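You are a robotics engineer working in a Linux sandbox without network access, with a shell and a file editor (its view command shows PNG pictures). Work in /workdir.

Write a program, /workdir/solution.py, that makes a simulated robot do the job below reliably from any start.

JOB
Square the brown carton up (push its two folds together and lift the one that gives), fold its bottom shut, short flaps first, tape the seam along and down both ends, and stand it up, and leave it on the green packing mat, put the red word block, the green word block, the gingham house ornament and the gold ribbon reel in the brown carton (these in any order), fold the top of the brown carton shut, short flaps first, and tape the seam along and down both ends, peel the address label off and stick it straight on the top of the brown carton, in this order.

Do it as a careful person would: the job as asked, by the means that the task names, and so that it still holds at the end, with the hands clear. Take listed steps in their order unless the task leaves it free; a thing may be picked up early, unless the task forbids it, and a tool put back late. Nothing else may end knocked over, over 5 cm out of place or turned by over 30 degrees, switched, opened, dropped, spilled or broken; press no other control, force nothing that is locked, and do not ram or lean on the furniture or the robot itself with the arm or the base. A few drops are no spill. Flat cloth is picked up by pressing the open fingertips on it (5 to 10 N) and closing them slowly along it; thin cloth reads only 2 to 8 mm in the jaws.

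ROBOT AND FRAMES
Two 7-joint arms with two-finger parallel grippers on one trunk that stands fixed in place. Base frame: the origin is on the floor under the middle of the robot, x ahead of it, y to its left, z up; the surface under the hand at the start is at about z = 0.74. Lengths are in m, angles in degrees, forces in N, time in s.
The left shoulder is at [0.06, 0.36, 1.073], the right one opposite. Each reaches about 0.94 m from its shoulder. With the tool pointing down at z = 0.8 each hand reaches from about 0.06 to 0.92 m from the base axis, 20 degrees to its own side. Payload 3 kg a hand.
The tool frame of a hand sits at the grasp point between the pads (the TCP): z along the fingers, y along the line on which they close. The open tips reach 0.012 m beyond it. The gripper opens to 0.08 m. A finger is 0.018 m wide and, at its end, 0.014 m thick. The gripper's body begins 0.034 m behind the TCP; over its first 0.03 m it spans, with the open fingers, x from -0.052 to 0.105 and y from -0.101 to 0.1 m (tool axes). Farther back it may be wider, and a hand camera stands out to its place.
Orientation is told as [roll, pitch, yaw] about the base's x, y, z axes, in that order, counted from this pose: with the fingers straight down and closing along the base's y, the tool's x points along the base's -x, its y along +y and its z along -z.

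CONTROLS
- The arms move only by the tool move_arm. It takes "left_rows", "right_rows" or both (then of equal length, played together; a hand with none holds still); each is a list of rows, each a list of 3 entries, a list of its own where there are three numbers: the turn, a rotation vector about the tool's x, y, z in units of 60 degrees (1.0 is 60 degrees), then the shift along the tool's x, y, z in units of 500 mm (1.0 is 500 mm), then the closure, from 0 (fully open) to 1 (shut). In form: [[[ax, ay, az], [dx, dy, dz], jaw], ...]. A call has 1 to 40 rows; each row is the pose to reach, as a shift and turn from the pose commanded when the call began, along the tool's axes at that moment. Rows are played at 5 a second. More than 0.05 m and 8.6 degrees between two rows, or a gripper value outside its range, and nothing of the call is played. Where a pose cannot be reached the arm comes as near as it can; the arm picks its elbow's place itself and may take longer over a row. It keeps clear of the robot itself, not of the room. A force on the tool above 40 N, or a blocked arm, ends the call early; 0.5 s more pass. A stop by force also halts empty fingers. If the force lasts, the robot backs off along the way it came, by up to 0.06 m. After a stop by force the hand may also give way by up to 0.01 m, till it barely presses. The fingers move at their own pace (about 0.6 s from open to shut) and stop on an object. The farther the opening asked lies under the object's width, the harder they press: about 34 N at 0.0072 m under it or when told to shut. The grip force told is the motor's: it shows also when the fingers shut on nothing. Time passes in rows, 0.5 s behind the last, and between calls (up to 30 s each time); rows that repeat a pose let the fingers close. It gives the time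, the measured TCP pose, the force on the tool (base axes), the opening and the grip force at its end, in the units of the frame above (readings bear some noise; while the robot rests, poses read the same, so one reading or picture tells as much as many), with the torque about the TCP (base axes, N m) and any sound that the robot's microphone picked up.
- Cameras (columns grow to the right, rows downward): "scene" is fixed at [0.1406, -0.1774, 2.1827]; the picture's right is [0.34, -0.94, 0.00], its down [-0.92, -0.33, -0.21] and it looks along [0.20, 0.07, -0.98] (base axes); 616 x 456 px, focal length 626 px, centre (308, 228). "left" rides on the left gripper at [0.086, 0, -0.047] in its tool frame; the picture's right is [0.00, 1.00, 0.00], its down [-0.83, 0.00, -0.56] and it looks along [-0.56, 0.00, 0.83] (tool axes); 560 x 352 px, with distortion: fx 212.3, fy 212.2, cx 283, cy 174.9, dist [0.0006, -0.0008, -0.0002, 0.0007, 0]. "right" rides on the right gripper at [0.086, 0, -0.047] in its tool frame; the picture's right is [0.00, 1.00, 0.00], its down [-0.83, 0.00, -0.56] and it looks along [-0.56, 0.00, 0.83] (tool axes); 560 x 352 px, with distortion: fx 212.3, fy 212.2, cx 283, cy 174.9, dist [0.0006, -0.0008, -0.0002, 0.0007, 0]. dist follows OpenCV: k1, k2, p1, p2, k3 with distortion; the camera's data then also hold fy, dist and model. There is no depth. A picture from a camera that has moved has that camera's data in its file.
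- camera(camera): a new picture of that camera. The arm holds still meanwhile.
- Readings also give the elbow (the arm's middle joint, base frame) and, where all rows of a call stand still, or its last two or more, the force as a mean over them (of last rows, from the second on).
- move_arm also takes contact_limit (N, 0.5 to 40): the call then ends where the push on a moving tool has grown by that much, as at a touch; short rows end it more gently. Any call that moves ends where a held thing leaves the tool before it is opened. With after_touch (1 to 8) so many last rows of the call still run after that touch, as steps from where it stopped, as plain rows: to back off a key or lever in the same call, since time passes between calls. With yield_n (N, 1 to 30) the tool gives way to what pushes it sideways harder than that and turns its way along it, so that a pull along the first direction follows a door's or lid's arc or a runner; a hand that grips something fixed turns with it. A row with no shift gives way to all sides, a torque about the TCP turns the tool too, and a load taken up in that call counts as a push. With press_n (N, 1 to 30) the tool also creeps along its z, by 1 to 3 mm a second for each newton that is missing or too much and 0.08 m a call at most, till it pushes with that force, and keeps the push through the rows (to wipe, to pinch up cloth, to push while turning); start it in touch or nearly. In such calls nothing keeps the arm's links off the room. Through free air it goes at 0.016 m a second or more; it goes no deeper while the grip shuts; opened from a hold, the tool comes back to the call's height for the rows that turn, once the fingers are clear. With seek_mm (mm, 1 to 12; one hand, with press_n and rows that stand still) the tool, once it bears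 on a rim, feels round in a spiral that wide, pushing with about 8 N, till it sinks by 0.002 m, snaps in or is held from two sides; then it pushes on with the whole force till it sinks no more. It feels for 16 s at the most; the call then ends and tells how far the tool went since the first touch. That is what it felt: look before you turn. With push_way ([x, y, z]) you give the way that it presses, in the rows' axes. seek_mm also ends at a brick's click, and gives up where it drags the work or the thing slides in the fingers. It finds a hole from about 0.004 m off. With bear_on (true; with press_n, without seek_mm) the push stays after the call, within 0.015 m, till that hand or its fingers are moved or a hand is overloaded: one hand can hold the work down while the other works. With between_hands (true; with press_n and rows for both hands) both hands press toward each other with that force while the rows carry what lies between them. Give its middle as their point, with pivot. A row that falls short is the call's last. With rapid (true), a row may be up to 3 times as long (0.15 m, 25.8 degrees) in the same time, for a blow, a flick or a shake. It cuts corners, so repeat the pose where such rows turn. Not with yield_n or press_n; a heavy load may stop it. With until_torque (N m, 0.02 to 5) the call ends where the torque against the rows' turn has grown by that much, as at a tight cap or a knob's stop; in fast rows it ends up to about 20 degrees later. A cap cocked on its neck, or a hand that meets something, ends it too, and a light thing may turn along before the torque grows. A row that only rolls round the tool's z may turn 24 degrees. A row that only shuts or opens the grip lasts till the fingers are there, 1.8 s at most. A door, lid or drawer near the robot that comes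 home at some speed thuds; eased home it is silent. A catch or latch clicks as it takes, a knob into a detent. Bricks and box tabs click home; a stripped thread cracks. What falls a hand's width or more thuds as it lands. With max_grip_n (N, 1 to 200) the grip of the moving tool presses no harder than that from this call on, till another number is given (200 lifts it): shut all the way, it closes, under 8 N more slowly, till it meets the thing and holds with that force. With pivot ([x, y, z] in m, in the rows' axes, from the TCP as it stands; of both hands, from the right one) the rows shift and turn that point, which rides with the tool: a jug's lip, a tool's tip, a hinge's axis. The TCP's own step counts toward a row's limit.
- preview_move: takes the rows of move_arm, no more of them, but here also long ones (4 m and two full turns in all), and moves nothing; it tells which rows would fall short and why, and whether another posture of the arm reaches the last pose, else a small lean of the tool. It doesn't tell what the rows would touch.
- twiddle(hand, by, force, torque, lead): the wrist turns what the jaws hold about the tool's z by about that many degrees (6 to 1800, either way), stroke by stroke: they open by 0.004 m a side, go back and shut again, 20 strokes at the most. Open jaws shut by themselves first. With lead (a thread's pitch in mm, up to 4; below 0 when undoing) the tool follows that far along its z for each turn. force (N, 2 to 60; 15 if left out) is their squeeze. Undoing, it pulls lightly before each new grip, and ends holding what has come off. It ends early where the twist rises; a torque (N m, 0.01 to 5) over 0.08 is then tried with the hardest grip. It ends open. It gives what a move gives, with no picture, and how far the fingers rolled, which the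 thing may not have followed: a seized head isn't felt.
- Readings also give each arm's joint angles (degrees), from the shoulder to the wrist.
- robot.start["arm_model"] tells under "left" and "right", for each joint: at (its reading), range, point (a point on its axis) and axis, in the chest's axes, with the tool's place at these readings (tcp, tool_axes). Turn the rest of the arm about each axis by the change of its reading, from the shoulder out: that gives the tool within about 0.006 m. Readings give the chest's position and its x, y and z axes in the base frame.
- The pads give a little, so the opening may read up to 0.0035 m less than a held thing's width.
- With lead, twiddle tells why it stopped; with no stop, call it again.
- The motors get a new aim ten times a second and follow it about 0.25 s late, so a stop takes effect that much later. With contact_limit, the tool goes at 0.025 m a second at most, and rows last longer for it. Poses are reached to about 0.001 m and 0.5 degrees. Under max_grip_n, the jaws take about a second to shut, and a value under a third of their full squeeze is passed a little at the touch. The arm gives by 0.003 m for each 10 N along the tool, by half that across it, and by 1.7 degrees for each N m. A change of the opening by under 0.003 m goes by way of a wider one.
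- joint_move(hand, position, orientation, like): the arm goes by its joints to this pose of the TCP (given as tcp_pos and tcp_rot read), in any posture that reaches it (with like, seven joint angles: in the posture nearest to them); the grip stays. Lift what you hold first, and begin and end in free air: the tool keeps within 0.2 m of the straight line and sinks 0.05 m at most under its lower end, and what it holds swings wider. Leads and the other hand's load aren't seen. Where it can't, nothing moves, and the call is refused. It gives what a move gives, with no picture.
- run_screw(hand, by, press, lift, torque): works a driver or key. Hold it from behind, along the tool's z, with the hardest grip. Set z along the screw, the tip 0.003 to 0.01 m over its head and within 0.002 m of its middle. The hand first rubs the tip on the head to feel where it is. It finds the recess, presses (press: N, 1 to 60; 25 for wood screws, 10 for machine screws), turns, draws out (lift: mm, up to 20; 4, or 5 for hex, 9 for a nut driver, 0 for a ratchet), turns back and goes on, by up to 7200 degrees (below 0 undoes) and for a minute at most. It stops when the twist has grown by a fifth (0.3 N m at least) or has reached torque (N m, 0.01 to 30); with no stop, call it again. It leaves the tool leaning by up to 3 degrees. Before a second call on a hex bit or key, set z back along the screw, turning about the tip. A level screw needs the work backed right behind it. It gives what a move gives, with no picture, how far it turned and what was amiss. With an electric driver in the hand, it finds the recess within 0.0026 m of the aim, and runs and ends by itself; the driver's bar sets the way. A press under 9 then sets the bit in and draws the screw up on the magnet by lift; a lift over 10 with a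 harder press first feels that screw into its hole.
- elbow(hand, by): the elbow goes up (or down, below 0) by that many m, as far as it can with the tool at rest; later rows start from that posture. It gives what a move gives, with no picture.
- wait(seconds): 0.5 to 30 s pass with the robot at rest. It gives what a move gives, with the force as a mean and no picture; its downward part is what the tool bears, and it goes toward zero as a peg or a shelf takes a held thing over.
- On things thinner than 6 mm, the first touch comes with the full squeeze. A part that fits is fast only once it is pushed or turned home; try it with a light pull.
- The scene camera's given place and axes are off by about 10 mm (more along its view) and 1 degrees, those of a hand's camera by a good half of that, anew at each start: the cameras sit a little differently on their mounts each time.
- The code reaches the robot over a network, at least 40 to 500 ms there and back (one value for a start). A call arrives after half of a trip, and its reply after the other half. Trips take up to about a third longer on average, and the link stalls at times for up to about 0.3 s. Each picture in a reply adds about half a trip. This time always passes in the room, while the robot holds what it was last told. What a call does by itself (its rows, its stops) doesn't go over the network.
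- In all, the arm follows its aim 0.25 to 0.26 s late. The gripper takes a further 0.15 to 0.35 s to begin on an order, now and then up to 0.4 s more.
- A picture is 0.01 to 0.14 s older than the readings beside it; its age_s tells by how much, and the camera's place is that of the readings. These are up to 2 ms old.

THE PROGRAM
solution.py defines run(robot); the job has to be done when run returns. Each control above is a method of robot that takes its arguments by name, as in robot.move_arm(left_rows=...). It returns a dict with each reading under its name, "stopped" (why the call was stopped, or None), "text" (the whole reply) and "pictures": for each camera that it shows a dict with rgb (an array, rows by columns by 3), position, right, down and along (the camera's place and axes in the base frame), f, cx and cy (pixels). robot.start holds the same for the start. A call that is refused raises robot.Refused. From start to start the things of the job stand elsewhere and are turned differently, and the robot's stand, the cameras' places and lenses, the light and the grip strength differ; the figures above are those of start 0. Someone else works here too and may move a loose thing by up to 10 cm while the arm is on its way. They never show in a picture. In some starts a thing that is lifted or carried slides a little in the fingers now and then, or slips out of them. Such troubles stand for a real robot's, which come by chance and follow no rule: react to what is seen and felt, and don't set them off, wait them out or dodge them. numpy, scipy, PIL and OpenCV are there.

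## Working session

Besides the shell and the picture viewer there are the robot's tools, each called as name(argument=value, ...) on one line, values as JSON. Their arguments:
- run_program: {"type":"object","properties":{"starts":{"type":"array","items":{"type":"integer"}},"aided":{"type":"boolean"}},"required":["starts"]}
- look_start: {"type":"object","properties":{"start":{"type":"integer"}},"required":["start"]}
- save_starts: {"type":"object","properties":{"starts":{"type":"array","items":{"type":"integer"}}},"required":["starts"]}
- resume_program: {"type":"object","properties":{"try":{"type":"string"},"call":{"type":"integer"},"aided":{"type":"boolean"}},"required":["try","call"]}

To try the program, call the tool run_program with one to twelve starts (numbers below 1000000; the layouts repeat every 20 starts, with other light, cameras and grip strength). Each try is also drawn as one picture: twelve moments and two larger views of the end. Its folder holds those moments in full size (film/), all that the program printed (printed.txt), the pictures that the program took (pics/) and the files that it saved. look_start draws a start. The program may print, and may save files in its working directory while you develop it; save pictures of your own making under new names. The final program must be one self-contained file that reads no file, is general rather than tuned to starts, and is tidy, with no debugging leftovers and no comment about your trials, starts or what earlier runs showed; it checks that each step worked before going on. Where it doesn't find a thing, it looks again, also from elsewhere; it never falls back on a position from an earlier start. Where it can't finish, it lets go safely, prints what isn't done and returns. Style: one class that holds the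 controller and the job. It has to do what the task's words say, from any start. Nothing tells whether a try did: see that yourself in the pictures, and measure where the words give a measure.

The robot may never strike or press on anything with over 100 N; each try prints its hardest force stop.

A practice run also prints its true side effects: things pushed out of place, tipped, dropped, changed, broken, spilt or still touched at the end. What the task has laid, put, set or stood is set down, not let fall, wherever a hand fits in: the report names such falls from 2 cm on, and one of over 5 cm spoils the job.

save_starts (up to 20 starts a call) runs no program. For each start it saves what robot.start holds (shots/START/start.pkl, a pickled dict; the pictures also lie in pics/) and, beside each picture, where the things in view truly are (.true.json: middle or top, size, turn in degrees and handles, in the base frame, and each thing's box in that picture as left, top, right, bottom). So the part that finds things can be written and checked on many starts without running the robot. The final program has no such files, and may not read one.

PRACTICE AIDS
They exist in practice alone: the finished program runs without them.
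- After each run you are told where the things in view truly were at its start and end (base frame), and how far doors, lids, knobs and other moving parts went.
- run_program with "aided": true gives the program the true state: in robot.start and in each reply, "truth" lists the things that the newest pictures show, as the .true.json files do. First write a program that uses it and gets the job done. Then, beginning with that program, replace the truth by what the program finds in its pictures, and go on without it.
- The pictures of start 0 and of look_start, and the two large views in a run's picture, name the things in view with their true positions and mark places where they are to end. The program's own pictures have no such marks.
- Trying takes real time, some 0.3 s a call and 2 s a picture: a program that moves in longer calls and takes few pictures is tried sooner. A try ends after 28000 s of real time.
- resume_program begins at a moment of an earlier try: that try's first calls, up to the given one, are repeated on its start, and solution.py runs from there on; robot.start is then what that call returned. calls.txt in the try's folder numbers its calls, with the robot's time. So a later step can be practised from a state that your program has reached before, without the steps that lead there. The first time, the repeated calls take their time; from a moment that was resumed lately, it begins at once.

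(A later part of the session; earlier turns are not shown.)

```bash
cd /workdir; ls; ls src dev; wc -l src/*.py dev/*.py; cat src/p0.py
```

```text
__pycache__
dev
last
pics
runs
shots
solution.py
src
start0
view
dev:
b.sh
base0.py
core.py
d.py
e1.py
e10.py
e2.py
e3.py
e4.py
e5.py
e6.py
e7.py
e8.py
e9.py
k1.py
k2.py
k3.py
k4.py
k5.py
k6.py
kin.py
last.sh
lay.py
lay2.py
lay3.py
lib.py
m
m1.py
m2.py
m3.py
mk.sh
mock.py
mont.py
q1.py
q2.py
s1.py
s2.py
s3.py
tr.py
v0.py
v1.py
v2.py
vh.py
vt.py
x0.py
x1.py
x2.py
x3.py
x4.py
x5.py

src:
p0.py
p1.py
p2.py
p3.py
p4.py
p5.py
p6.py
   242 src/p0.py
   137 src/p1.py
   149 src/p2.py
   135 src/p3.py
   114 src/p4.py
   115 src/p5.py
   115 src/p6.py
    14 dev/base0.py
   115 dev/core.py
   121 dev/d.py
    24 dev/e1.py
    28 dev/e10.py
    34 dev/e2.py
    27 dev/e3.py
    26 dev/e4.py
    20 dev/e5.py
     6 dev/e6.py
     8 dev/e7.py
     7 dev/e8.py
    23 dev/e9.py
    13 dev/k1.py
    18 dev/k2.py
    13 dev/k3.py
    33 dev/k4.py
     6 dev/k5.py
    18 dev/k6.py
    45 dev/kin.py
    16 dev/lay.py
     6 dev/lay2.py
     8 dev/lay3.py
   141 dev/lib.py
    35 dev/m1.py
    18 dev/m2.py
    16 dev/m3.py
    66 dev/mock.py
    17 dev/mont.py
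     8 dev/q1.py
    20 dev/q2.py
    34 dev/s1.py
    24 dev/s2.py
    28 dev/s3.py
     5 dev/tr.py
    17 dev/v0.py
    25 dev/v1.py
     7 dev/v2.py
    19 dev/vh.py
    36 dev/vt.py
     1 dev/x0.py
    12 dev/x1.py
     8 dev/x2.py
    10 dev/x3.py
    18 dev/x4.py
    14 dev/x5.py
  2215 total
"""Set up a flat carton, pack it, tape it shut and label it, with two arms."""
import itertools

import cv2
import numpy as np
from scipy import ndimage, optimize
from scipy.spatial.transform import Rotation

X, Y, Z = np.eye(3)
HANDS = ('left', 'right')
SIDE = {'left': -1, 'right': 1}
DOWN = np.diag([-1.0, 1.0, -1.0])
TABLE = 0.74

# The hand camera's place in the tool frame, and the axes (right, down, along)
# of the part of its picture that the fingers leave free.
LENS = np.array([0.086, 0.0, -0.047])
LENS_AXES = np.array([[0, 1, 0], [-0.914, 0, -0.407], [-0.407, 0, 0.914]]).T

# The carton: half its length and width over the walls, and its parts.
HALF_L, HALF_W = 0.1125, 0.078
FLAP, BOARD = 0.074, 0.003
LONG_HINGE, SHORT_HINGE = 0.051, 0.047
FLAT_L, FLAT_W, SLOT = 0.37, 0.248, 0.15
FLOOR = TABLE + 0.0075
LYING, UPENDED, UPRIGHT = TABLE + 0.078, TABLE + 0.126, TABLE + 0.0525  # heights of its centre

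MAT = [(-0.16, -0.2), (0.16, -0.2), (0.16, 0.2), (-0.16, 0.2)]
HOUSE = [(-0.034, -0.025), (0.01, -0.025), (0.034, 0), (0.01, 0.025), (-0.034, 0.025)]
LABEL = [(-0.045, -0.03), (0.045, -0.03), (0.045, 0.03), (-0.045, 0.03)]
LABEL_HEIGHT = TABLE + 0.075

# The tape gun, in its own frame: the origin on the handle, x toward the nose, y toward the roll.
ROLLER = np.array([0.2415, -0.0305, 0.0])
GUN_GRIP, GUN_TILT, GUN_HEIGHT = 0.045, 25, TABLE + 0.029

# Joint angles from which the arms can roll the carton away from the robot or toward it.
ROLL_POSTURES = {90: {'left': [8, 15, 27, 137, 79, 26, -129], 'right': [4, 7, -6, 146, 60, 48, -140]},
                 -90: {'left': [12, 30, 15, 105, 50, 85, -66], 'right': [-3, 28, 0, 106, 33, 103, -86]}}

# The things to pack: length, width and height.
ITEMS = {
    'red word block': (0.085, 0.04, 0.036),
    'green word block': (0.085, 0.04, 0.036),
    'gingham house ornament': (0.068, 0.05, 0.022),
    'gold ribbon reel': (0.054, 0.054, 0.028),
}

# Where each goes in the carton, in this order. The hand has little room in there, and comes
# with its camera away from the robot (0) or toward it (180). Seen from that side: along, across,
# height over the floor, the thing's roll and yaw, and the hand's pitch.
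SLOTS = {
    'red word block': (180, -0.027, 0.003, 0.013, -18, 0, 28),
    'green word block': (0, -0.022, 0.003, 0.014, -10, 14, 24),
    'gingham house ornament': (0, 0.003, 0.003, 0.04, 0, 0, 16),
    'gold ribbon reel': (0, 0.0, 0.003, 0.062, 0, 0, 8),
}

# Each thing as rounded boxes in its own frame:
# x, y, half length, half width, radius, height.
SHAPES = {name: [(0, 0, a / 2, b / 2, 0, c)] for name, (a, b, c) in ITEMS.items()}
SHAPES['gold ribbon reel'] = [(0, 0, 0, 0, 0.027, 0.028)]
SHAPES['label feeder'] = [(0, 0, 0.06, 0.059, 0, 0.075), (0, -0.04, 0.03, 0.045, 0, 0.076)]
SHAPES['tape gun'] = [(0.005, 0, 0.06, 0.012, 0, 0.045), (0.155, -0.02, 0.095, 0.027, 0, 0.058),
                      (0.12, 0.026, 0, 0, 0.052, 0.058)]
SHAPES['open carton'] = [(0, 0, HALF_L + 0.055, HALF_W, 0, 0.153), (0, 0, HALF_L, HALF_W + 0.055, 0, 0.157)]

# Points on the outside of a hand, in the tool frame, without the fingers.
HAND_HULL = np.array(
    [(x, y, z) for x, z in ((-0.025, -0.036), (0.025, -0.036), (-0.025, -0.1)) for y in np.linspace(-0.102, 0.102, 9)]
    + [(x, y, z) for x, z in ((-0.052, -0.04), (-0.052, -0.08), (0.05, -0.06), (0.075, -0.045),
                              (0.103, -0.035), (0.113, -0.06)) for y in (-0.02, 0.02)])


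class Trouble(Exception):
    """A step did not work and the job cannot go on."""


def vec(*parts):
    return np.array(parts, float)


def unit(v):
    return np.asarray(v, float) / np.linalg.norm(v)


def cos(deg):
    return np.cos(np.radians(deg))


def sin(deg):
    return np.sin(np.radians(deg))


def heading(deg):
    return vec(cos(deg), sin(deg), 0)


def bearing(v):
    return np.degrees(np.arctan2(v[1], v[0]))


def wrap(deg, period=360):
    return (deg + period / 2) % period - period / 2


def level(p, z=0.0):
    return vec(p[0], p[1], z)


def turn(axis, deg):
    return Rotation.from_rotvec(unit(axis) * np.radians(deg)).as_matrix()


def axes(z, x):
    """The tool's axes with the fingers along z and the camera's side toward x."""
    z = unit(z)
    x = unit(x - z * (x @ z))
    return np.column_stack([x, np.cross(z, x), z])


def leaning(inward, tilt, camera=-1):
    """The hand leans back from `inward`; its camera is outside (-1) or inside (1)."""
    return axes(inward * sin(tilt) - Z * cos(tilt), camera * inward)


def tip_edge(R, toward):
    """From the TCP to the edge of the fingertips that lies farthest `toward`."""
    return R @ vec(0.009 * np.clip(8 * (R[:, 0] @ toward), -1, 1), 0, 0.012)


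def view_pose(eye, target, right):
    """The tool's pose at which its camera looks from `eye` at `target`."""
    along = unit(target - eye)
    right = unit(right - along * (right @ along))
    camera = np.column_stack([right, np.cross(along, right), along])
    R = Rotation.from_matrix(camera @ LENS_AXES.T).as_matrix()
    return eye - R @ LENS, R


def hand_points(p, R, jaw):
    gap = 0.04 * (1 - jaw)
    fingers = [(x, side * (gap + y), z) for x in (-0.009, 0.009) for side in (-1, 1)
               for y, z in ((0, 0.012), (0.014, 0.012), (0.02, -0.01), (0.026, -0.03))]
    return p + np.vstack([HAND_HULL, fingers]) @ R.T


def clearance(points, things):
    """The least distance of the points (last axis but one) from the things."""
    least = np.full(points.shape[:-1], 1.0)
    for name, (place, yaw) in things.items():
        a, b = (points - place) @ heading(yaw), (points - place) @ heading(yaw + 90)
        for x, y, half_x, half_y, radius, height in SHAPES[name]:
            dx, dy = abs(a - x) - half_x, abs(b - y) - half_y
            aside = np.hypot(np.maximum(dx, 0), np.maximum(dy, 0)) + np.minimum(np.maximum(dx, dy), 0)
            least = np.minimum(least, np.maximum(aside - radius, points[..., 2] - TABLE - height))
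    return least.min(axis=-1)




def ramp(value, low, high):
    return np.clip((value - low) / (high - low), 0, 1)


def blur(image, sigma):
    return cv2.GaussianBlur(image, (0, 0), sigma)


def box(x0, x1, y0, y1):
    return [(x0, y0), (x1, y0), (x1, y1), (x0, y1)]


def ring(radius, x=0.0, y=0.0):
    return [(x + radius * cos(a), y + radius * sin(a)) for a in range(0, 360, 15)]


def along_rim(corners, spacing):
    """Points spread along a closed polygon, and its direction at each."""
    points, ways = [], []
    for a, b in zip(corners, np.roll(corners, -1, axis=0)):
        count = max(1, round(np.linalg.norm(b - a) / spacing))
        points += [a + (b - a) * (k + 0.5) / count for k in range(count)]
        ways += [unit(b - a)] * count
    return np.array(points), np.array(ways)


def project(view, points):
    """The picture's columns and rows of the points."""
    local = (points - view['eye']).astype(np.float32) @ view['axes'].astype(np.float32)
    depth = np.maximum(local[..., 2], 0.01)
    return view['cx'] + view['f'] * local[..., 0] / depth, view['cy'] + view['fy'] * local[..., 1] / depth


def sample(view, cue, points, sigma=0.0):
    """One of a view's maps at the points; 0 outside the picture."""
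    if (cue, sigma) not in view:
        view[cue, sigma] = blur(view[cue], sigma) if sigma else view[cue]
    columns, rows = (np.atleast_2d(part).astype(np.float32) for part in project(view, points))
    return cv2.remap(view[cue, sigma], columns, rows, cv2.INTER_LINEAR).reshape(points.shape[:-1])


def unhidden(eye, points, faces):
    """Which points no face (corner, side, side) hides from the eye."""
    rays = points - eye
    free = np.ones(len(points), bool)
    for corner, a, b in faces:
        normal = unit(np.cross(a, b))
        share = ((corner - eye) @ normal) / (rays @ normal + 1e-9)
        spot = eye + share[:, None] * rays - corner
        free &= ~((abs(spot @ a / (a @ a) - 0.5) < 0.49) & (abs(spot @ b / (b @ b) - 0.5) < 0.49)
                  & (share > 0) & (share < 1) & (abs((points - corner) @ normal) > 0.0035))
    return free


# A probe is (cue, points, weights): it scores the weighted sum of that map of a view at the points.

def area(cue, points, weight):
    return [(cue, points, np.full(len(points), weight / max(len(points), 1)))]


def contrast(cue, points, outward, gap, weight):
    return area(cue, points - gap * outward, weight) + area(cue, points + gap * outward, -weight)


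def edges(view, points, ways, weight):
    (u0, v0), (u1, v1) = project(view, points), project(view, points + 0.002 * ways)
    angle = 2 * np.arctan2(u1 - u0, v0 - v1)
    weight /= max(len(points), 1)
    return [('edge cos', points, weight * np.cos(angle)), ('edge sin', points, weight * np.sin(angle))]


def outline(view, place, yaw, shape, top, spacing, foot=None):
    """Points on a prism's outline, its direction there and the way out of it.

    Given a `foot`, the sides that face the camera count as part of the prism.
    """
    points, ways = along_rim(np.array([level(p, top) for p in shape]) @ turn(Z, yaw).T + level(place), spacing)
    outward = np.cross(ways, Z)
    if foot is not None:
        points[((view['eye'] - points) * outward).sum(axis=1) > 0, 2] = foot
    return points, ways, outward
```

```bash
cd /workdir; cat src/p1.py src/p2.py
```

```text
class Packer:
    """The controller of the two arms, and the job."""

    def __init__(self, robot):
        self.robot = robot
        self.read = dict(robot.start)
        self.aim = {hand: self.pose(hand) for hand in HANDS}
        self.jaw = {hand: 0.0 for hand in HANDS}
        self.sounds = ''
        self.mount = {hand: np.zeros(6) for hand in HANDS}
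        self.things = {}
        self.mat = self.centre = self.u = None

    # ------------------------------------------------------------ controller

    def call(self, control, **args):
        reply = getattr(self.robot, control)(**args)
        self.read.update(reply)
        self.sounds += ' '.join(line for line in reply['text'].split('\n') if 'heard' in line)
        return reply

    def pose(self, hand):
        R = Rotation.from_euler('xyz', self.read[hand + '_tcp_rot'], degrees=True).as_matrix()
        return vec(*self.read[hand + '_tcp_pos']), R @ DOWN

    def force(self, hand):
        """The mean force on the tool over the still rows that ended the last call."""
        return vec(*self.read[hand + '_mean force'])

    def move(self, left=None, right=None, speed=0.22, spin=40, still=0, **options):
        """Takes the hands through waypoints (position, axes[, jaw]), both in step."""
        paths = {hand: [path] if isinstance(path, tuple) else list(path)
                 for hand, path in zip(HANDS, (left, right)) if path is not None}
        rows = {hand: [] for hand in paths}
        last = {hand: (*self.aim[hand], self.jaw[hand]) for hand in paths}
        for points in zip(*paths.values()):
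            goal = {hand: (*point, last[hand][2])[:3] for hand, point in zip(paths, points)}
            twist = {h: Rotation.from_matrix(last[h][1].T @ goal[h][1]).as_rotvec() for h in paths}
            seconds = max(max(np.linalg.norm(goal[h][0] - last[h][0]) / speed,
                              np.degrees(np.linalg.norm(twist[h])) / spin) for h in paths)
            count = max(1, int(np.ceil(5 * seconds - 1e-6)))
            for hand in paths:
                (p, R, _), (q, _, jaw) = last[hand], goal[hand]
                rows[hand] += [(p + (q - p) * k, R @ Rotation.from_rotvec(twist[hand] * k).as_matrix(), jaw)
                               for k in np.arange(1, count + 1) / count]
            last = goal
        for hand in paths:
            rows[hand] += rows[hand][-1:] * still
        total = len(rows[hand])
        for part in np.array_split(np.arange(total), -(-total // 40)):
            reply = self.play({hand: [rows[hand][i] for i in part] for hand in paths}, options)
            if reply['stopped']:
                break
        return reply

    def play(self, rows, options):
        args = {}
        for hand, poses in rows.items():
            p0, R0 = self.aim[hand]
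            args[hand + '_rows'] = [
                [(Rotation.from_matrix(R0.T @ R).as_rotvec(degrees=True) / 60).tolist(),
                 (R0.T @ (p - p0) / 0.5).tolist(), float(jaw)] for p, R, jaw in poses]
        reply = self.call('move_arm', **args, **options)
        short = 'out of reach' in reply['text']
        for hand, poses in rows.items():
            self.aim[hand], self.jaw[hand] = poses[-1][:2], poses[-1][2]
            if reply['stopped'] or short or 'press_n' in options:
                p, R = self.pose(hand)
                give = R.T @ vec(*reply[hand + '_contact_force']) * vec(0.00015, 0.00015, 0.0003)
                self.aim[hand] = p - R @ give, R
        if short:
            raise Trouble('a pose is out of reach')
        if reply['stopped'] and 'contact_limit' not in options:
            raise Trouble('a move was stopped: ' + reply['stopped'])
        return reply

    def move_one(self, hand, path, **options):
        return self.move(**{hand: path}, **options)

    def move_both(self, place, steps, **options):
        """Takes each hand through place(hand, *step) for all steps."""
        return self.move(*([place(hand, *step) for step in steps] for hand in HANDS), **options)

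    def shifted(self, hand, by):
        p, R = self.aim[hand]
        return p + by, R

    def grip(self, hand, jaw, **options):
        self.move_one(hand, (*self.aim[hand], jaw), still=2, **options)
        return self.read[hand + '_grip_width']

    def swing(self, hand, pose, like=None):
        """Goes through free air by the joints, into the posture nearest to `like`."""
        p, R = pose[:2]
        rpy = Rotation.from_matrix(R @ DOWN).as_euler('xyz', degrees=True)
        if like is None:
            azimuth = bearing(p - 0.21 * R[:, 2] - vec(0.06, -0.36 * SIDE[hand], 0))
            yaw = wrap(bearing(-R[:, 0]) - 50 * SIDE[hand]) + 50 * SIDE[hand]
            like = [SIDE[hand] * azimuth, 15, 0, 125, 0, 50, SIDE[hand] * (azimuth - yaw)]
        try:
            reply = self.call('joint_move', hand=hand, position=p.tolist(), orientation=rpy.tolist(),
                              like=[float(q) for q in like])
        except self.robot.Refused as refusal:
            raise Trouble('the %s arm cannot get there: %s' % (hand, refusal))
        self.aim[hand] = self.pose(hand) if reply['stopped'] else (p, R)
        if reply['stopped']:
            raise Trouble('a move was stopped: ' + reply['stopped'])

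    def free_height(self):
        """The height at which a hand passes over all that is on the table."""
        return (TABLE + 0.05 if self.centre is None else self.centre[2]) + 0.185

    def rise(self, *hands):
        """Lifts the hands to the free height and draws each a little to its own side."""
        paths = {}
        for hand in hands:
            p, R = self.aim[hand]
            p = level(p, max(p[2], self.free_height()))
            paths[hand] = [(p, R), (p - SIDE[hand] * 0.05 * Y, R)]
        self.move(**paths)

    def hover(self, place, step, postures=None):
        """Swings both hands to over place(hand, *step), well apart, and takes them there."""
        goal = {hand: place(hand, *step) for hand in HANDS}
        over = {hand: (level(p, max(p[2], self.free_height())), R, jaw) for hand, (p, R, jaw) in goal.items()}
        for hand in sorted(HANDS, key=lambda h: SIDE[h] * (goal[h][0] - self.aim[h][0])[1]):
            p, R, _ = over[hand]
            self.swing(hand, (p - SIDE[hand] * 0.06 * Y, R), postures and postures[hand])
        self.move(**{hand: [over[hand], goal[hand]] for hand in HANDS})

    def rest_pose(self, hand):
        return vec(0.45, self.mat[1] + (0.42 if hand == 'left' else -0.36), 1.08), DOWN

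    def park(self, hand):
        if np.linalg.norm(self.aim[hand][0] - self.rest_pose(hand)[0]) > 0.01:
            self.swing(hand, self.rest_pose(hand))

    # ---------------------------------------------------------------- seeing

    def picture(self, hand):
        """A view of a hand's camera: its place and maps of the cues by which things are found."""
        shot = self.call('camera', camera=hand)['pictures'][hand]
        lens = np.array([[shot['f'], 0, shot['cx']], [0, shot['fy'], shot['cy']], [0, 0, 1]])
        rgb = cv2.undistort(shot['rgb'], lens, vec(*shot['dist']))
        log = np.log(blur(rgb.astype(np.float32), 0.6) + 6)
        red, yellow, light = log[..., 0] - log[..., 1], log[..., 1] - log[..., 2], log[..., 1]
        wood = (abs(red - 0.25) < 0.2) & (abs(yellow - 0.34) < 0.16)
        if wood.any():
            red, yellow, light = (part - np.median(part[wood]) for part in (red, yellow, light))
        across, down = (cv2.Sobel(log, cv2.CV_32F, k, 1 - k) / 8 for k in (1, 0))
        xx, yy, xy = ((a * b).sum(axis=2) for a, b in ((across, across), (down, down), (across, down)))
        pale = ramp(yellow, -0.06, -0.18)
        maps = {
            'green': ramp(red, -0.12, -0.5),
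            'red': ramp(red, 0.08, 0.55) * ramp(yellow, 0.02, -0.12),
            'pale': pale * ramp(red, -0.55, -0.35),
            'foreign': np.maximum(pale, ramp(red, -0.12, -0.4)),
            'white': pale * ramp(light, -0.15, 0.3) * ramp(red, -0.5, -0.35) * ramp(red, 0.15, 0),
            'dark': ramp(light, -0.2, -0.8),
            'busy': ramp(np.sqrt(np.maximum(blur(light ** 2, 3) - blur(light, 3) ** 2, 0)), 0.08, 0.2),
            'edge cos': (xx - yy) / (xx + yy + 0.004),
            'edge sin': 2 * xy / (xx + yy + 0.004),
        }
        rows, columns = np.indices(light.shape)
        aside = abs(columns - shot['cx'])
        fingers = (rows > 228) & (aside > 45) & (aside < 130 + rows - 228) | (rows > 325)
        view = {cue: np.where(fingers & (self.jaw[hand] == 0), 0, image).astype(np.float32)
                for cue, image in {**maps, 'seen': 1}.items()}
        view.update({key: shot[key] for key in ('f', 'fy', 'cx', 'cy')}, hand=hand,
                    given=(vec(*shot['position']), np.column_stack([shot[k] for k in ('right', 'down', 'along')])))
        return self.mounted(view, self.mount[hand])

    @staticmethod
    def mounted(view, error):
        """The view with its camera's given place corrected by a shift and a turn."""
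        eye, camera = view['given']
        view.update(eye=eye + camera @ error[:3], axes=camera @ Rotation.from_rotvec(error[3:]).as_matrix())
        return view

    @staticmethod
    def rate(views, model, place, yaw, step, shifts=np.zeros((1, 3))):
        """How well the model matches the views, for each shift of its place."""
        total, count = np.zeros((2, len(shifts)))
        for view in views:
            seen = sample(view, 'seen', level(place, TABLE + 0.04) + shifts, 12) ** 4
            count += seen
            sigma = round(max(0.6, 0.55 * step * view['f'] / np.linalg.norm(view['eye'] - level(place, TABLE))), 1)
            for cue, points, weights in model(view, place, yaw, max(step, 0.002)):
                if len(points):
                    total += seen * (sample(view, cue, points + shifts[:, None], sigma) @ weights)
        return total / np.maximum(count, 1)

    def fit(self, views, model, place, yaw, reach, swing, radius, step=0.006):
        """Searches place and yaw, from coarse to fine; returns them with the score of the match."""
        while True:
            count, notch = int(np.ceil(reach / step)), np.degrees(step / radius)
            shifts = np.array([(x, y, 0) for x in range(-count, count + 1) for y in range(-count, count + 1)]) * step
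            yaws = yaw + notch * np.arange(-np.ceil(swing / notch), np.ceil(swing / notch) + 1)
            scores = np.array([self.rate(views, model, place, angle, step, shifts) for angle in yaws])
            k, j = np.unravel_index(scores.argmax(), scores.shape)
            place, yaw = place + shifts[j], wrap(yaws[k])
            if step < 0.0008:
                return place, yaw, scores[k, j]
            reach, swing, step = 1.3 * step, min(swing, 1.3 * notch), step / 3

    @staticmethod
    def mat_model(view, place, yaw, gap):
        points, _, outward = outline(view, place, yaw, MAT, TABLE, 0.02)
        return contrast('green', points, outward, gap, 1)

    @staticmethod
    def flat_model(view, place, yaw, gap):
        shape = box(-FLAT_L / 2, FLAT_L / 2, -FLAT_W / 2, FLAT_W / 2)
        points, ways, outward = outline(view, place, yaw, shape, TABLE + 0.007, 0.02)
        u, v = heading(yaw), heading(yaw + 90)
        slots = level(place + u * (SLOT - FLAT_L / 2), TABLE + 0.01) + np.outer(np.r_[-12:-5, 6:13] * 0.0097, v)
        return (edges(view, points, ways, 1) + contrast('foreign', points, outward, gap, -0.5)
                + area('foreign', points - 0.03 * outward, -1) + edges(view, slots, v, 0.3)
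                + area('dark', slots, 0.4) + area('dark', np.vstack([slots + 0.012 * u, slots - 0.012 * u]), -0.4))

    @staticmethod
    def item_model(name):
        length, width, height = ITEMS[name]
        shape = (ring(0.027) if 'reel' in name else HOUSE if 'house' in name
                 else box(-length / 2, length / 2, -width / 2, width / 2))

        def model(view, place, yaw, gap):
            top = TABLE + height
            points, ways, outward = outline(view, place, yaw, shape, top, 0.006, TABLE if 'block' in name else None)
            inner = outline(view, place, yaw, np.array(shape) * 0.5, top, 0.008)[0]
            probes = edges(view, points, ways, 0.5)
            probes += contrast('foreign' if 'green' in name else 'pale', points, outward, gap, 1)
            if 'reel' in name:
                return probes + area('white', points - 0.0045 * outward, 0.7) + area('foreign', inner, -1)
            red, green = {'red': (1, -1), 'green': (-1, 0.6), 'gingham': (-1.5, -1)}[name.split()[0]]
            return (probes + area('red', inner, red) + area('green', inner, green)
                    + area('busy', inner, 0.5) + area('pale', inner, 0.4))
        return model

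    @staticmethod
    def gun_model(view, place, yaw, gap):
        probes = []
        for shape, top, foot in ((box(-0.058, 0.063, -0.01, 0.01), 0.042, TABLE + 0.016),
                                 (ring(0.036, 0.12, 0.026), 0.054, None)):
            points, _, outward = outline(view, place, yaw, shape, TABLE + top, 0.006, foot)
            probes += contrast('red', points, outward, gap, 0.5)
        return probes

    @staticmethod
    def label_model(view, place, yaw, gap):
        """The label on its feeder; the yaw runs from its free end to the feeder."""
        points, ways, outward = outline(view, place, yaw, LABEL, LABEL_HEIGHT, 0.006)
        feeder = outline(view, place, yaw, box(0, 0.085, -0.045, 0.045), LABEL_HEIGHT, 0.015)[0][:-6]
        return contrast('white', points, outward, gap, 1) + edges(view, points, ways, 0.4) + area('dark', feeder, 0.5)

    def calibrate(self, views, middle, yaw):
        """Finds how the cameras really sit, from the mat's rim where the flat carton leaves it free."""
        rim, _, outward = outline(None, np.zeros(3), 0, MAT, TABLE, 0.004)
        local = abs((self.mat + rim - middle) @ turn(Z, yaw))
        free = (local[:, 0] > FLAT_L / 2 + 0.015) | (local[:, 1] > FLAT_W / 2 + 0.015)
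        steps = np.arange(-0.016, 0.0161, 0.0005)
        marks = []
        for view in views:
            strips = (self.mat + rim)[:, None] + steps[:, None] * outward[:, None]
            green = sample(view, 'green', strips)
            good = (free & (green[:, :6].min(axis=1) > 0.6) & (green[:, -6:].max(axis=1) < 0.2)
                    & (sample(view, 'seen', strips).min(axis=1) > 0.99) & (abs(np.diff(green)).sum(axis=1) < 1.3))
            found = self.mat + rim + outward * (steps[0] + 0.0005 * (green.sum(axis=1, keepdims=True) - 0.5))
            marks.append((view, (found[good] - view['eye']) @ view['axes'], good))

        def misses(x):
            parts = [x[:12] * np.tile([0.1] * 3 + [0.05] * 3, 2)]
            for view, rays, good in marks:
                self.mounted(view, x[:6] if view['hand'] == 'left' else x[6:12])
                rays = rays @ view['axes'].T
                spots = view['eye'] + rays * (TABLE - view['eye'][2]) / rays[:, 2:]
                off = (spots - level(x[12:14])) @ turn(Z, np.degrees(x[14])) - rim[good]
                parts.append((off * outward[good]).sum(axis=1) - x[15])
            return np.concatenate(parts)

        x = np.r_[self.mount['left'], self.mount['right'], self.mat[:2], 0, 0]
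        for scale in (0.003, 0.0005):
            x = optimize.least_squares(misses, x, loss='cauchy', f_scale=scale, x_scale=0.01).x
        self.mount, self.mat = {'left': x[:6], 'right': x[6:12]}, level(x[12:14])
        return np.median(abs(misses(x)))
```

```bash
cd /workdir; cat src/p3.py src/p4.py
```

```text
    # -------------------------------------------------------------- squaring

    @staticmethod
    def fold_pose(hand, u, angle, radius=0.148):
        """A hand's pose, from the flat carton's middle, with the end walls raised by `angle`.

        The left fingers are the stop at the left fold. They push the carton along as the
        right fold comes up, and take their fold up a little to make room for the camera.
        """
        slide = np.interp(angle, [8, 78], [0, 0.09])
        if hand == 'left':
            R = leaning(u, np.interp(angle, [46, 86], [0, 38]))
            lift = np.interp(angle, [40, 86], [0, 0.036])
            tip = u * (slide - FLAT_L / 2 + lift / 12) + Z * (TABLE + 0.003 + lift)
            return tip - tip_edge(R, u), R, 0.65
        R = leaning(-u, 10, camera=1)
        hinge = u * (slide + FLAT_L / 2 - SLOT) + Z * (TABLE + 0.003)
        return hinge + radius * (u * cos(angle) + Z * sin(angle)) - tip_edge(R, -u), R, 0.65

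    def flat_room(self, middles, yaw, far):
        """How near the flat carton comes to things, to the line x = far or to the table's edge."""
        steps = np.linspace(-0.5, 0.5, 25)
        rim = np.array([(a * FLAT_L, b * FLAT_W, TABLE) for k in steps
                        for a, b in ((k, -0.5), (k, 0.5), (-0.5, k), (0.5, k))])
        points = middles[..., None, :] + rim @ turn(Z, yaw).T
        return np.minimum.reduce([clearance(points, self.things), far - points[..., 0].max(axis=-1),
                                  middles[..., 0] - self.mat[0] + 0.1])

    def plan_drag(self, middle, yaw):
        """Waypoints (middle, yaw) to the place with most room for squaring, and that room."""
        far = max(self.mat[0] + 0.25, middle[0] + (FLAT_L * abs(cos(yaw)) + FLAT_W * abs(sin(yaw))) / 2 + 0.006)
        spots = self.mat + np.array([(x, y, 0) for x in np.arange(-0.06, 0.11, 0.01)
                                     for y in np.arange(-0.12, 0.09, 0.01)])
        goals = []
        for goal_yaw in range(-120, -69, 5):
            room = np.minimum(self.flat_room(spots, goal_yaw, far) + 0.01,
                              self.squaring_room(spots, heading(goal_yaw)))
            cost = (0.0001 * abs(goal_yaw + 90) + 0.03 * np.linalg.norm(spots - self.mat + 0.03 * Y, axis=1)
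                    + 0.1 * np.maximum(0.47 - spots[:, 0], 0) - np.minimum(room, 0.022))
            wrist = np.degrees(np.arctan2(spots[:, 1] + 0.34, spots[:, 0] - 0.06)) - goal_yaw
            cost += 0.003 * np.maximum(wrist - 136, 0)
            goals += [(cost[k], spots[k], yaw + wrap(goal_yaw - yaw)) for k in np.argsort(cost)[:8]]
        need = min(self.flat_room(middle, yaw, far) - 0.002, 0.01)
        detours = np.array(sorted(((x, y, 0) for x in np.arange(-0.1, 0.101, 0.02)
                                   for y in np.arange(-0.1, 0.101, 0.02)), key=np.linalg.norm))
        for _, goal, goal_yaw in sorted(goals, key=lambda g: g[0]):
            ways = [(middle + (goal - middle) * k + detours * sin(180 * k), yaw + (goal_yaw - yaw) * k)
                    for k in np.linspace(0, 1, 13)]
            free = np.min([self.flat_room(*way, far) for way in ways], axis=0) >= need
            if free.any():
                return [(places[free.argmax()], way_yaw) for places, way_yaw in ways]
        raise Trouble('there is no room to square the carton')

    def squaring_room(self, middles, u):
        points = []
        for hand in HANDS:
            p, R, jaw = self.fold_pose(hand, u, 2)
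            points.append(hand_points(p + u * SIDE[hand] * 0.012, R, jaw))
            points += [hand_points(*self.fold_pose(hand, u, angle)) for angle in (25, 50, 70, 86)]
        return clearance(middles[..., None, :] + np.vstack(points), self.things)

    def drag_flat(self, way):
        """Slides the flat carton along the waypoints under the open fingertips of both hands."""
        mean = (way[0][1] + way[-1][1]) / 2
        flip = 180 * (abs(wrap(mean + 90)) > 90)

        def place(hand, middle, yaw, z):
            wrist = yaw - mean + wrap(mean + 90 - 60 * SIDE[hand], 180) + 60 * SIDE[hand]
            aside = turn(Z, yaw + flip) @ vec(0.078, 0.045 if wrap(mean + flip + 90) < 0 else -0.045, 0)
            return level(middle + SIDE[hand] * aside, z), turn(Z, wrist) @ DOWN, 0.0

        self.hover(place, (*way[0], TABLE + 0.032))
        depth = {}
        for hand in HANDS:
            if not self.move_one(hand, place(hand, *way[0], TABLE + 0.015), contact_limit=3)['stopped']:
                raise Trouble('the flat carton is not under the hand')
            depth[hand] = self.pose(hand)[0][2] - 0.0015
        self.move_both(lambda hand, middle, yaw: place(hand, middle, yaw, depth[hand]), way, speed=0.06, spin=15)
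        self.rise(*HANDS)

    def square_up(self):
        middle, yaw = self.find_flat()
        for _ in range(4):
            way = self.plan_drag(middle, yaw)
            goal, goal_yaw = way[-1]
            room = self.squaring_room(goal, heading(goal_yaw))
            if (np.linalg.norm(goal - middle) < 0.035 and abs(wrap(goal_yaw - yaw)) < 12
                    and self.squaring_room(middle, heading(yaw)) > min(room - 0.004, 0.012)):
                break
            self.drag_flat(way)
            middle, yaw = self.find_flat(*way[-1])
        self.raise_walls(middle, heading(yaw))

    def raise_walls(self, middle, u):
        """Pushes the folds together, lifts the right one and bends the creases past square."""
        def place(hand, angle, radius=SLOT, out=0.0, up=0.0):
            p, R, jaw = self.fold_pose(hand, u, angle, radius)
            return middle + p + u * SIDE[hand] * out + Z * up, R, jaw

        self.hover(place, (2, SLOT, 0.012, 0.03))
        self.move_both(place, [(2, SLOT, 0.012)], speed=0.06)
        self.move_both(place, [(2,)], speed=0.03, still=3)
        radius, angle = SLOT, 2.0
        for _ in range(14):
            push = self.force('right') @ u
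            if push > 13.5:
                break
            radius -= np.clip((15 - push) * 0.0005, 0.0005, 0.003)
            self.move(right=place('right', angle, radius), speed=0.03, still=3)
        else:
            raise Trouble('the folds of the flat carton were not felt')

        hands = HANDS
        while angle < 150:
            push = self.force('right') @ (u * cos(angle) + Z * sin(angle))
            if angle > 120 and self.force('right') @ (u * sin(angle) - Z * cos(angle)) > 6:
                break
            radius += np.clip((push - np.interp(angle, [10, 30, 65, 80, 92, 125], [16, 12, 12, 17, 15, 4])) * 0.0003,
                              -0.002, 0.002)
            if not 0.125 < radius < 0.165:
                raise Trouble('the fold slipped off the fingertips')
            angle += 2 if angle < 14 or angle > 126 else 4
            self.move(**{hand: place(hand, angle, radius) for hand in hands}, speed=0.04, still=3)
            if angle >= 86 and len(hands) == 2:
                hands = ('right',)
                self.move(left=self.shifted('left', -0.012 * u), speed=0.02)
                p, R = self.aim['left']
                self.move(left=[(p + 0.06 * Z - 0.03 * u, R), (p + 0.2 * Z - 0.18 * u, leaning(u, 10))], speed=0.15)
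                self.move(right=self.aim['right'], still=3)
        self.move(right=[place('right', a, radius + out) for a, out in
                         ((angle - 8, 0.001), (115, 0.002), (100, 0.005), (90, 0.012), (85, 0.06))], speed=0.06)
        self.u = u
        self.centre = level(middle + u * (0.09 - FLAT_L / 2 + HALF_L), LYING)
        self.rise(*HANDS)

    # ------------------------------------------------- carrying and folding

    @staticmethod
    def squeeze_pose(hand, u, hold, rolled=0.0, out=0.0):
        """A hand's pose on its end wall, from the carton's centre, after a roll about its length."""
        across, up, pitch, tilts = hold
        inward = -SIDE[hand] * u
        T = turn(-u, rolled)
        R = T @ turn(-u, pitch) @ leaning(inward, tilts[hand == 'right'])
        tip = T @ (np.cross(Z, u) * across + Z * up) - inward * (HALF_L + out)
        return tip - R @ vec(-0.009, 0, 0.012), R, 0.72 if pitch else 0.5

    def carry(self, goal, goal_yaw, hold=(0, 0.033, 0, (15, 15)), roll=0):
        """Squeezes the end walls between the hands and sets the carton down at `goal`.

        `hold` tells where the fingertips touch (across and up from the walls' middles) and how
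        the hands are pitched and tilted. On the way the carton rolls about its length by `roll`.
        """
        start, yaw = self.centre, bearing(self.u)

        def place(hand, k, z, out, upright=False):
            u = heading(yaw + wrap(goal_yaw - yaw) * k)
            p, R, jaw = self.squeeze_pose(hand, u, hold, roll * k, out)
            if upright:
                R = turn(u, hold[2] + roll * k) @ R
            return level(start + (goal - start) * k, z) + p, R, jaw

        self.hover(place, (0, start[2] + 0.11, 0.025, roll > 0), ROLL_POSTURES.get(roll))
        self.move_both(place, [(0, start[2] + 0.06, 0.025), (0, start[2], 0.016)], speed=0.15)
        self.move_both(place, [(0, start[2], -0.003)], speed=0.03, still=3)
        if min(self.force(hand) @ self.u * SIDE[hand] for hand in HANDS) < 1.5:
            raise Trouble('the carton is not between the hands')
        high = TABLE + 0.16 if roll else start[2] + 0.012
        self.move_both(place, [(0, high, -0.003)], speed=0.1)
        self.move_both(place, [(k, high, -0.003) for k in np.linspace(0, 1, 13)[1:]], speed=0.1, spin=25)
        self.move_both(place, [(1, goal[2] + 0.008, -0.003)], speed=0.08)
        self.move_both(place, [(1, goal[2] - 0.001, -0.003)], speed=0.02, still=2)
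        self.move_both(place, [(1, goal[2], 0.016)], speed=0.04)
        self.move_both(place, [(1, goal[2] + 0.06, 0.025), (1, goal[2] + 0.12, 0.025, True)], speed=0.15)
        self.centre, self.u = goal, heading(goal_yaw)
        self.rise(*HANDS)

    def spot(self, wish, yaw, holds=(), margin=(0.025, 0.055)):
        """The place nearest to `wish` where the carton and the hands that hold it are clear of things.

        `holds` lists (height of the centre, hold, rolled) for the hands' poses.
        """
        half = vec(HALF_L + margin[0], HALF_W + margin[1], 0)
        points = [np.array([(a, b, 0) for k in np.linspace(-1, 1, 21) for a, b in
                            ((k, -1), (k, 1), (-1, k), (1, k))]) * half @ turn(Z, yaw).T + Z * (TABLE + 0.02)]
        points += [Z * z + hand_points(*self.squeeze_pose(hand, heading(yaw), hold, rolled, 0.016))
                   for z, hold, rolled in holds for hand in HANDS]
        shifts = np.array([(a, b, 0) for a in np.arange(-0.04, 0.051, 0.005) for b in np.arange(-0.13, 0.08, 0.005)])
        room = clearance(level(wish) + shifts[:, None] + np.vstack(points), self.things)
        cost = np.linalg.norm(shifts * (1.5, 1, 0), axis=1) - 10 * np.minimum(room, 0.012)
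        return wish + shifts[cost.argmin()]

    def roll_over(self, hold, roll, goal):
        """Rolls the carton a quarter turn, and sets it down near `goal`."""
        start = self.spot(vec(0.49, -0.14, self.centre[2]), -90, [(self.centre[2], hold, 0)])
        if np.linalg.norm(start - self.centre) > 0.012 or abs(wrap(bearing(self.u) + 90)) > 6:
            self.carry(start, -90, (0, 0.045 if self.centre[2] == LYING else 0.033, 0, (10, 6)))
        self.carry(self.spot(goal, -90, [(goal[2], hold, roll)]), -90, hold, roll)

    def hinge(self, long, inward):
        """The middle of the upper hinge of the long or short flap that folds `inward`."""
        if long:
            return self.centre + Z * LONG_HINGE - inward * (HALF_W - BOARD / 2)
        return self.centre + Z * SHORT_HINGE - inward * (HALF_L - BOARD / 2)

    def spread(self, long):
        """Bends two flaps outward, each with the inner one of two open fingers."""
        def place(hand, angle, gap=0.0, up=0.0):
            inward = -SIDE[hand] * (np.cross(Z, self.u) if long else self.u)
            R = leaning(-SIDE[hand] * self.u, 12) if long else axes(-Z, -np.cross(Z, self.u))
            R = turn(np.cross(inward, Z), 14) @ R
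            along, back = Z * cos(angle) + inward * sin(angle), Z * sin(angle) - inward * cos(angle)
            corner = self.hinge(long, inward) + along * 0.055 - back * (BOARD / 2 + gap)
            finger = R[:, 1] * np.sign(R[:, 1] @ inward) * 0.04
            return corner - tip_edge(R, back) - finger + Z * up, R, 0.0

        self.hover(place, (0, 0.016, 0.05))
        self.move_both(place, [(0, 0.016)], speed=0.12)
        self.move_both(place, [(a,) for a in np.arange(-8, -89, -8)], speed=0.06)
        self.call('wait', seconds=3)
        self.move_both(place, [(-65,), (-45,), (-25, 0, 0.01), (-20, 0, 0.05)], speed=0.12)
        self.rise(*HANDS)

    def flap_pose(self, hand, long, angle, gap=0.0, up=0.0):
        """A hand's pose with its open fingertips on the outside of its flap, folded in by `angle`."""
        inward = -SIDE[hand] * (np.cross(Z, self.u) if long else self.u)
        tilt = np.interp(angle, [0, 60], [20, 35]) if long else np.interp(angle, [60, 120], [8, 0])
        reach = (np.interp(angle, [48, 65], [0.056, 0.04]) if long
                 else np.interp(angle, [0, 70, 110, 160], [0.055, 0.052, 0.038, 0.034]))
        R, slope = leaning(inward, tilt), max(angle, -tilt)
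        normal = inward * cos(slope) - Z * sin(slope)
        point = (self.hinge(long, inward) + FLAP * (Z * cos(angle) + inward * sin(angle))
                 - (FLAP - reach) * (Z * cos(slope) + inward * sin(slope)))
        return point - normal * (BOARD / 2 + gap) - tip_edge(R, normal) + Z * up, R, 0.3

    def fold(self, long, rest):
        """Folds two flaps in from the angle `rest`, each hand from its own side."""
        def place(hand, *step):
            return self.flap_pose(hand, long, *step)

        self.hover(place, (rest, 0.02, 0.05))
        self.move_both(place, [(rest, 0.02)], speed=0.12)
        last = 90 if long else 162
        self.move_both(place, [(a,) for a in np.linspace(rest, last, (last - rest) // 9)], speed=0.05)
        self.call('wait', seconds=5)
        back = [(70,), (50,), (35, 0.005), (30, 0.02, 0.03)] if long else [(140,), (120,), (100,), (90, 0, 0.01)]
        self.move_both(place, back, speed=0.1)
        self.rise(*HANDS)
```

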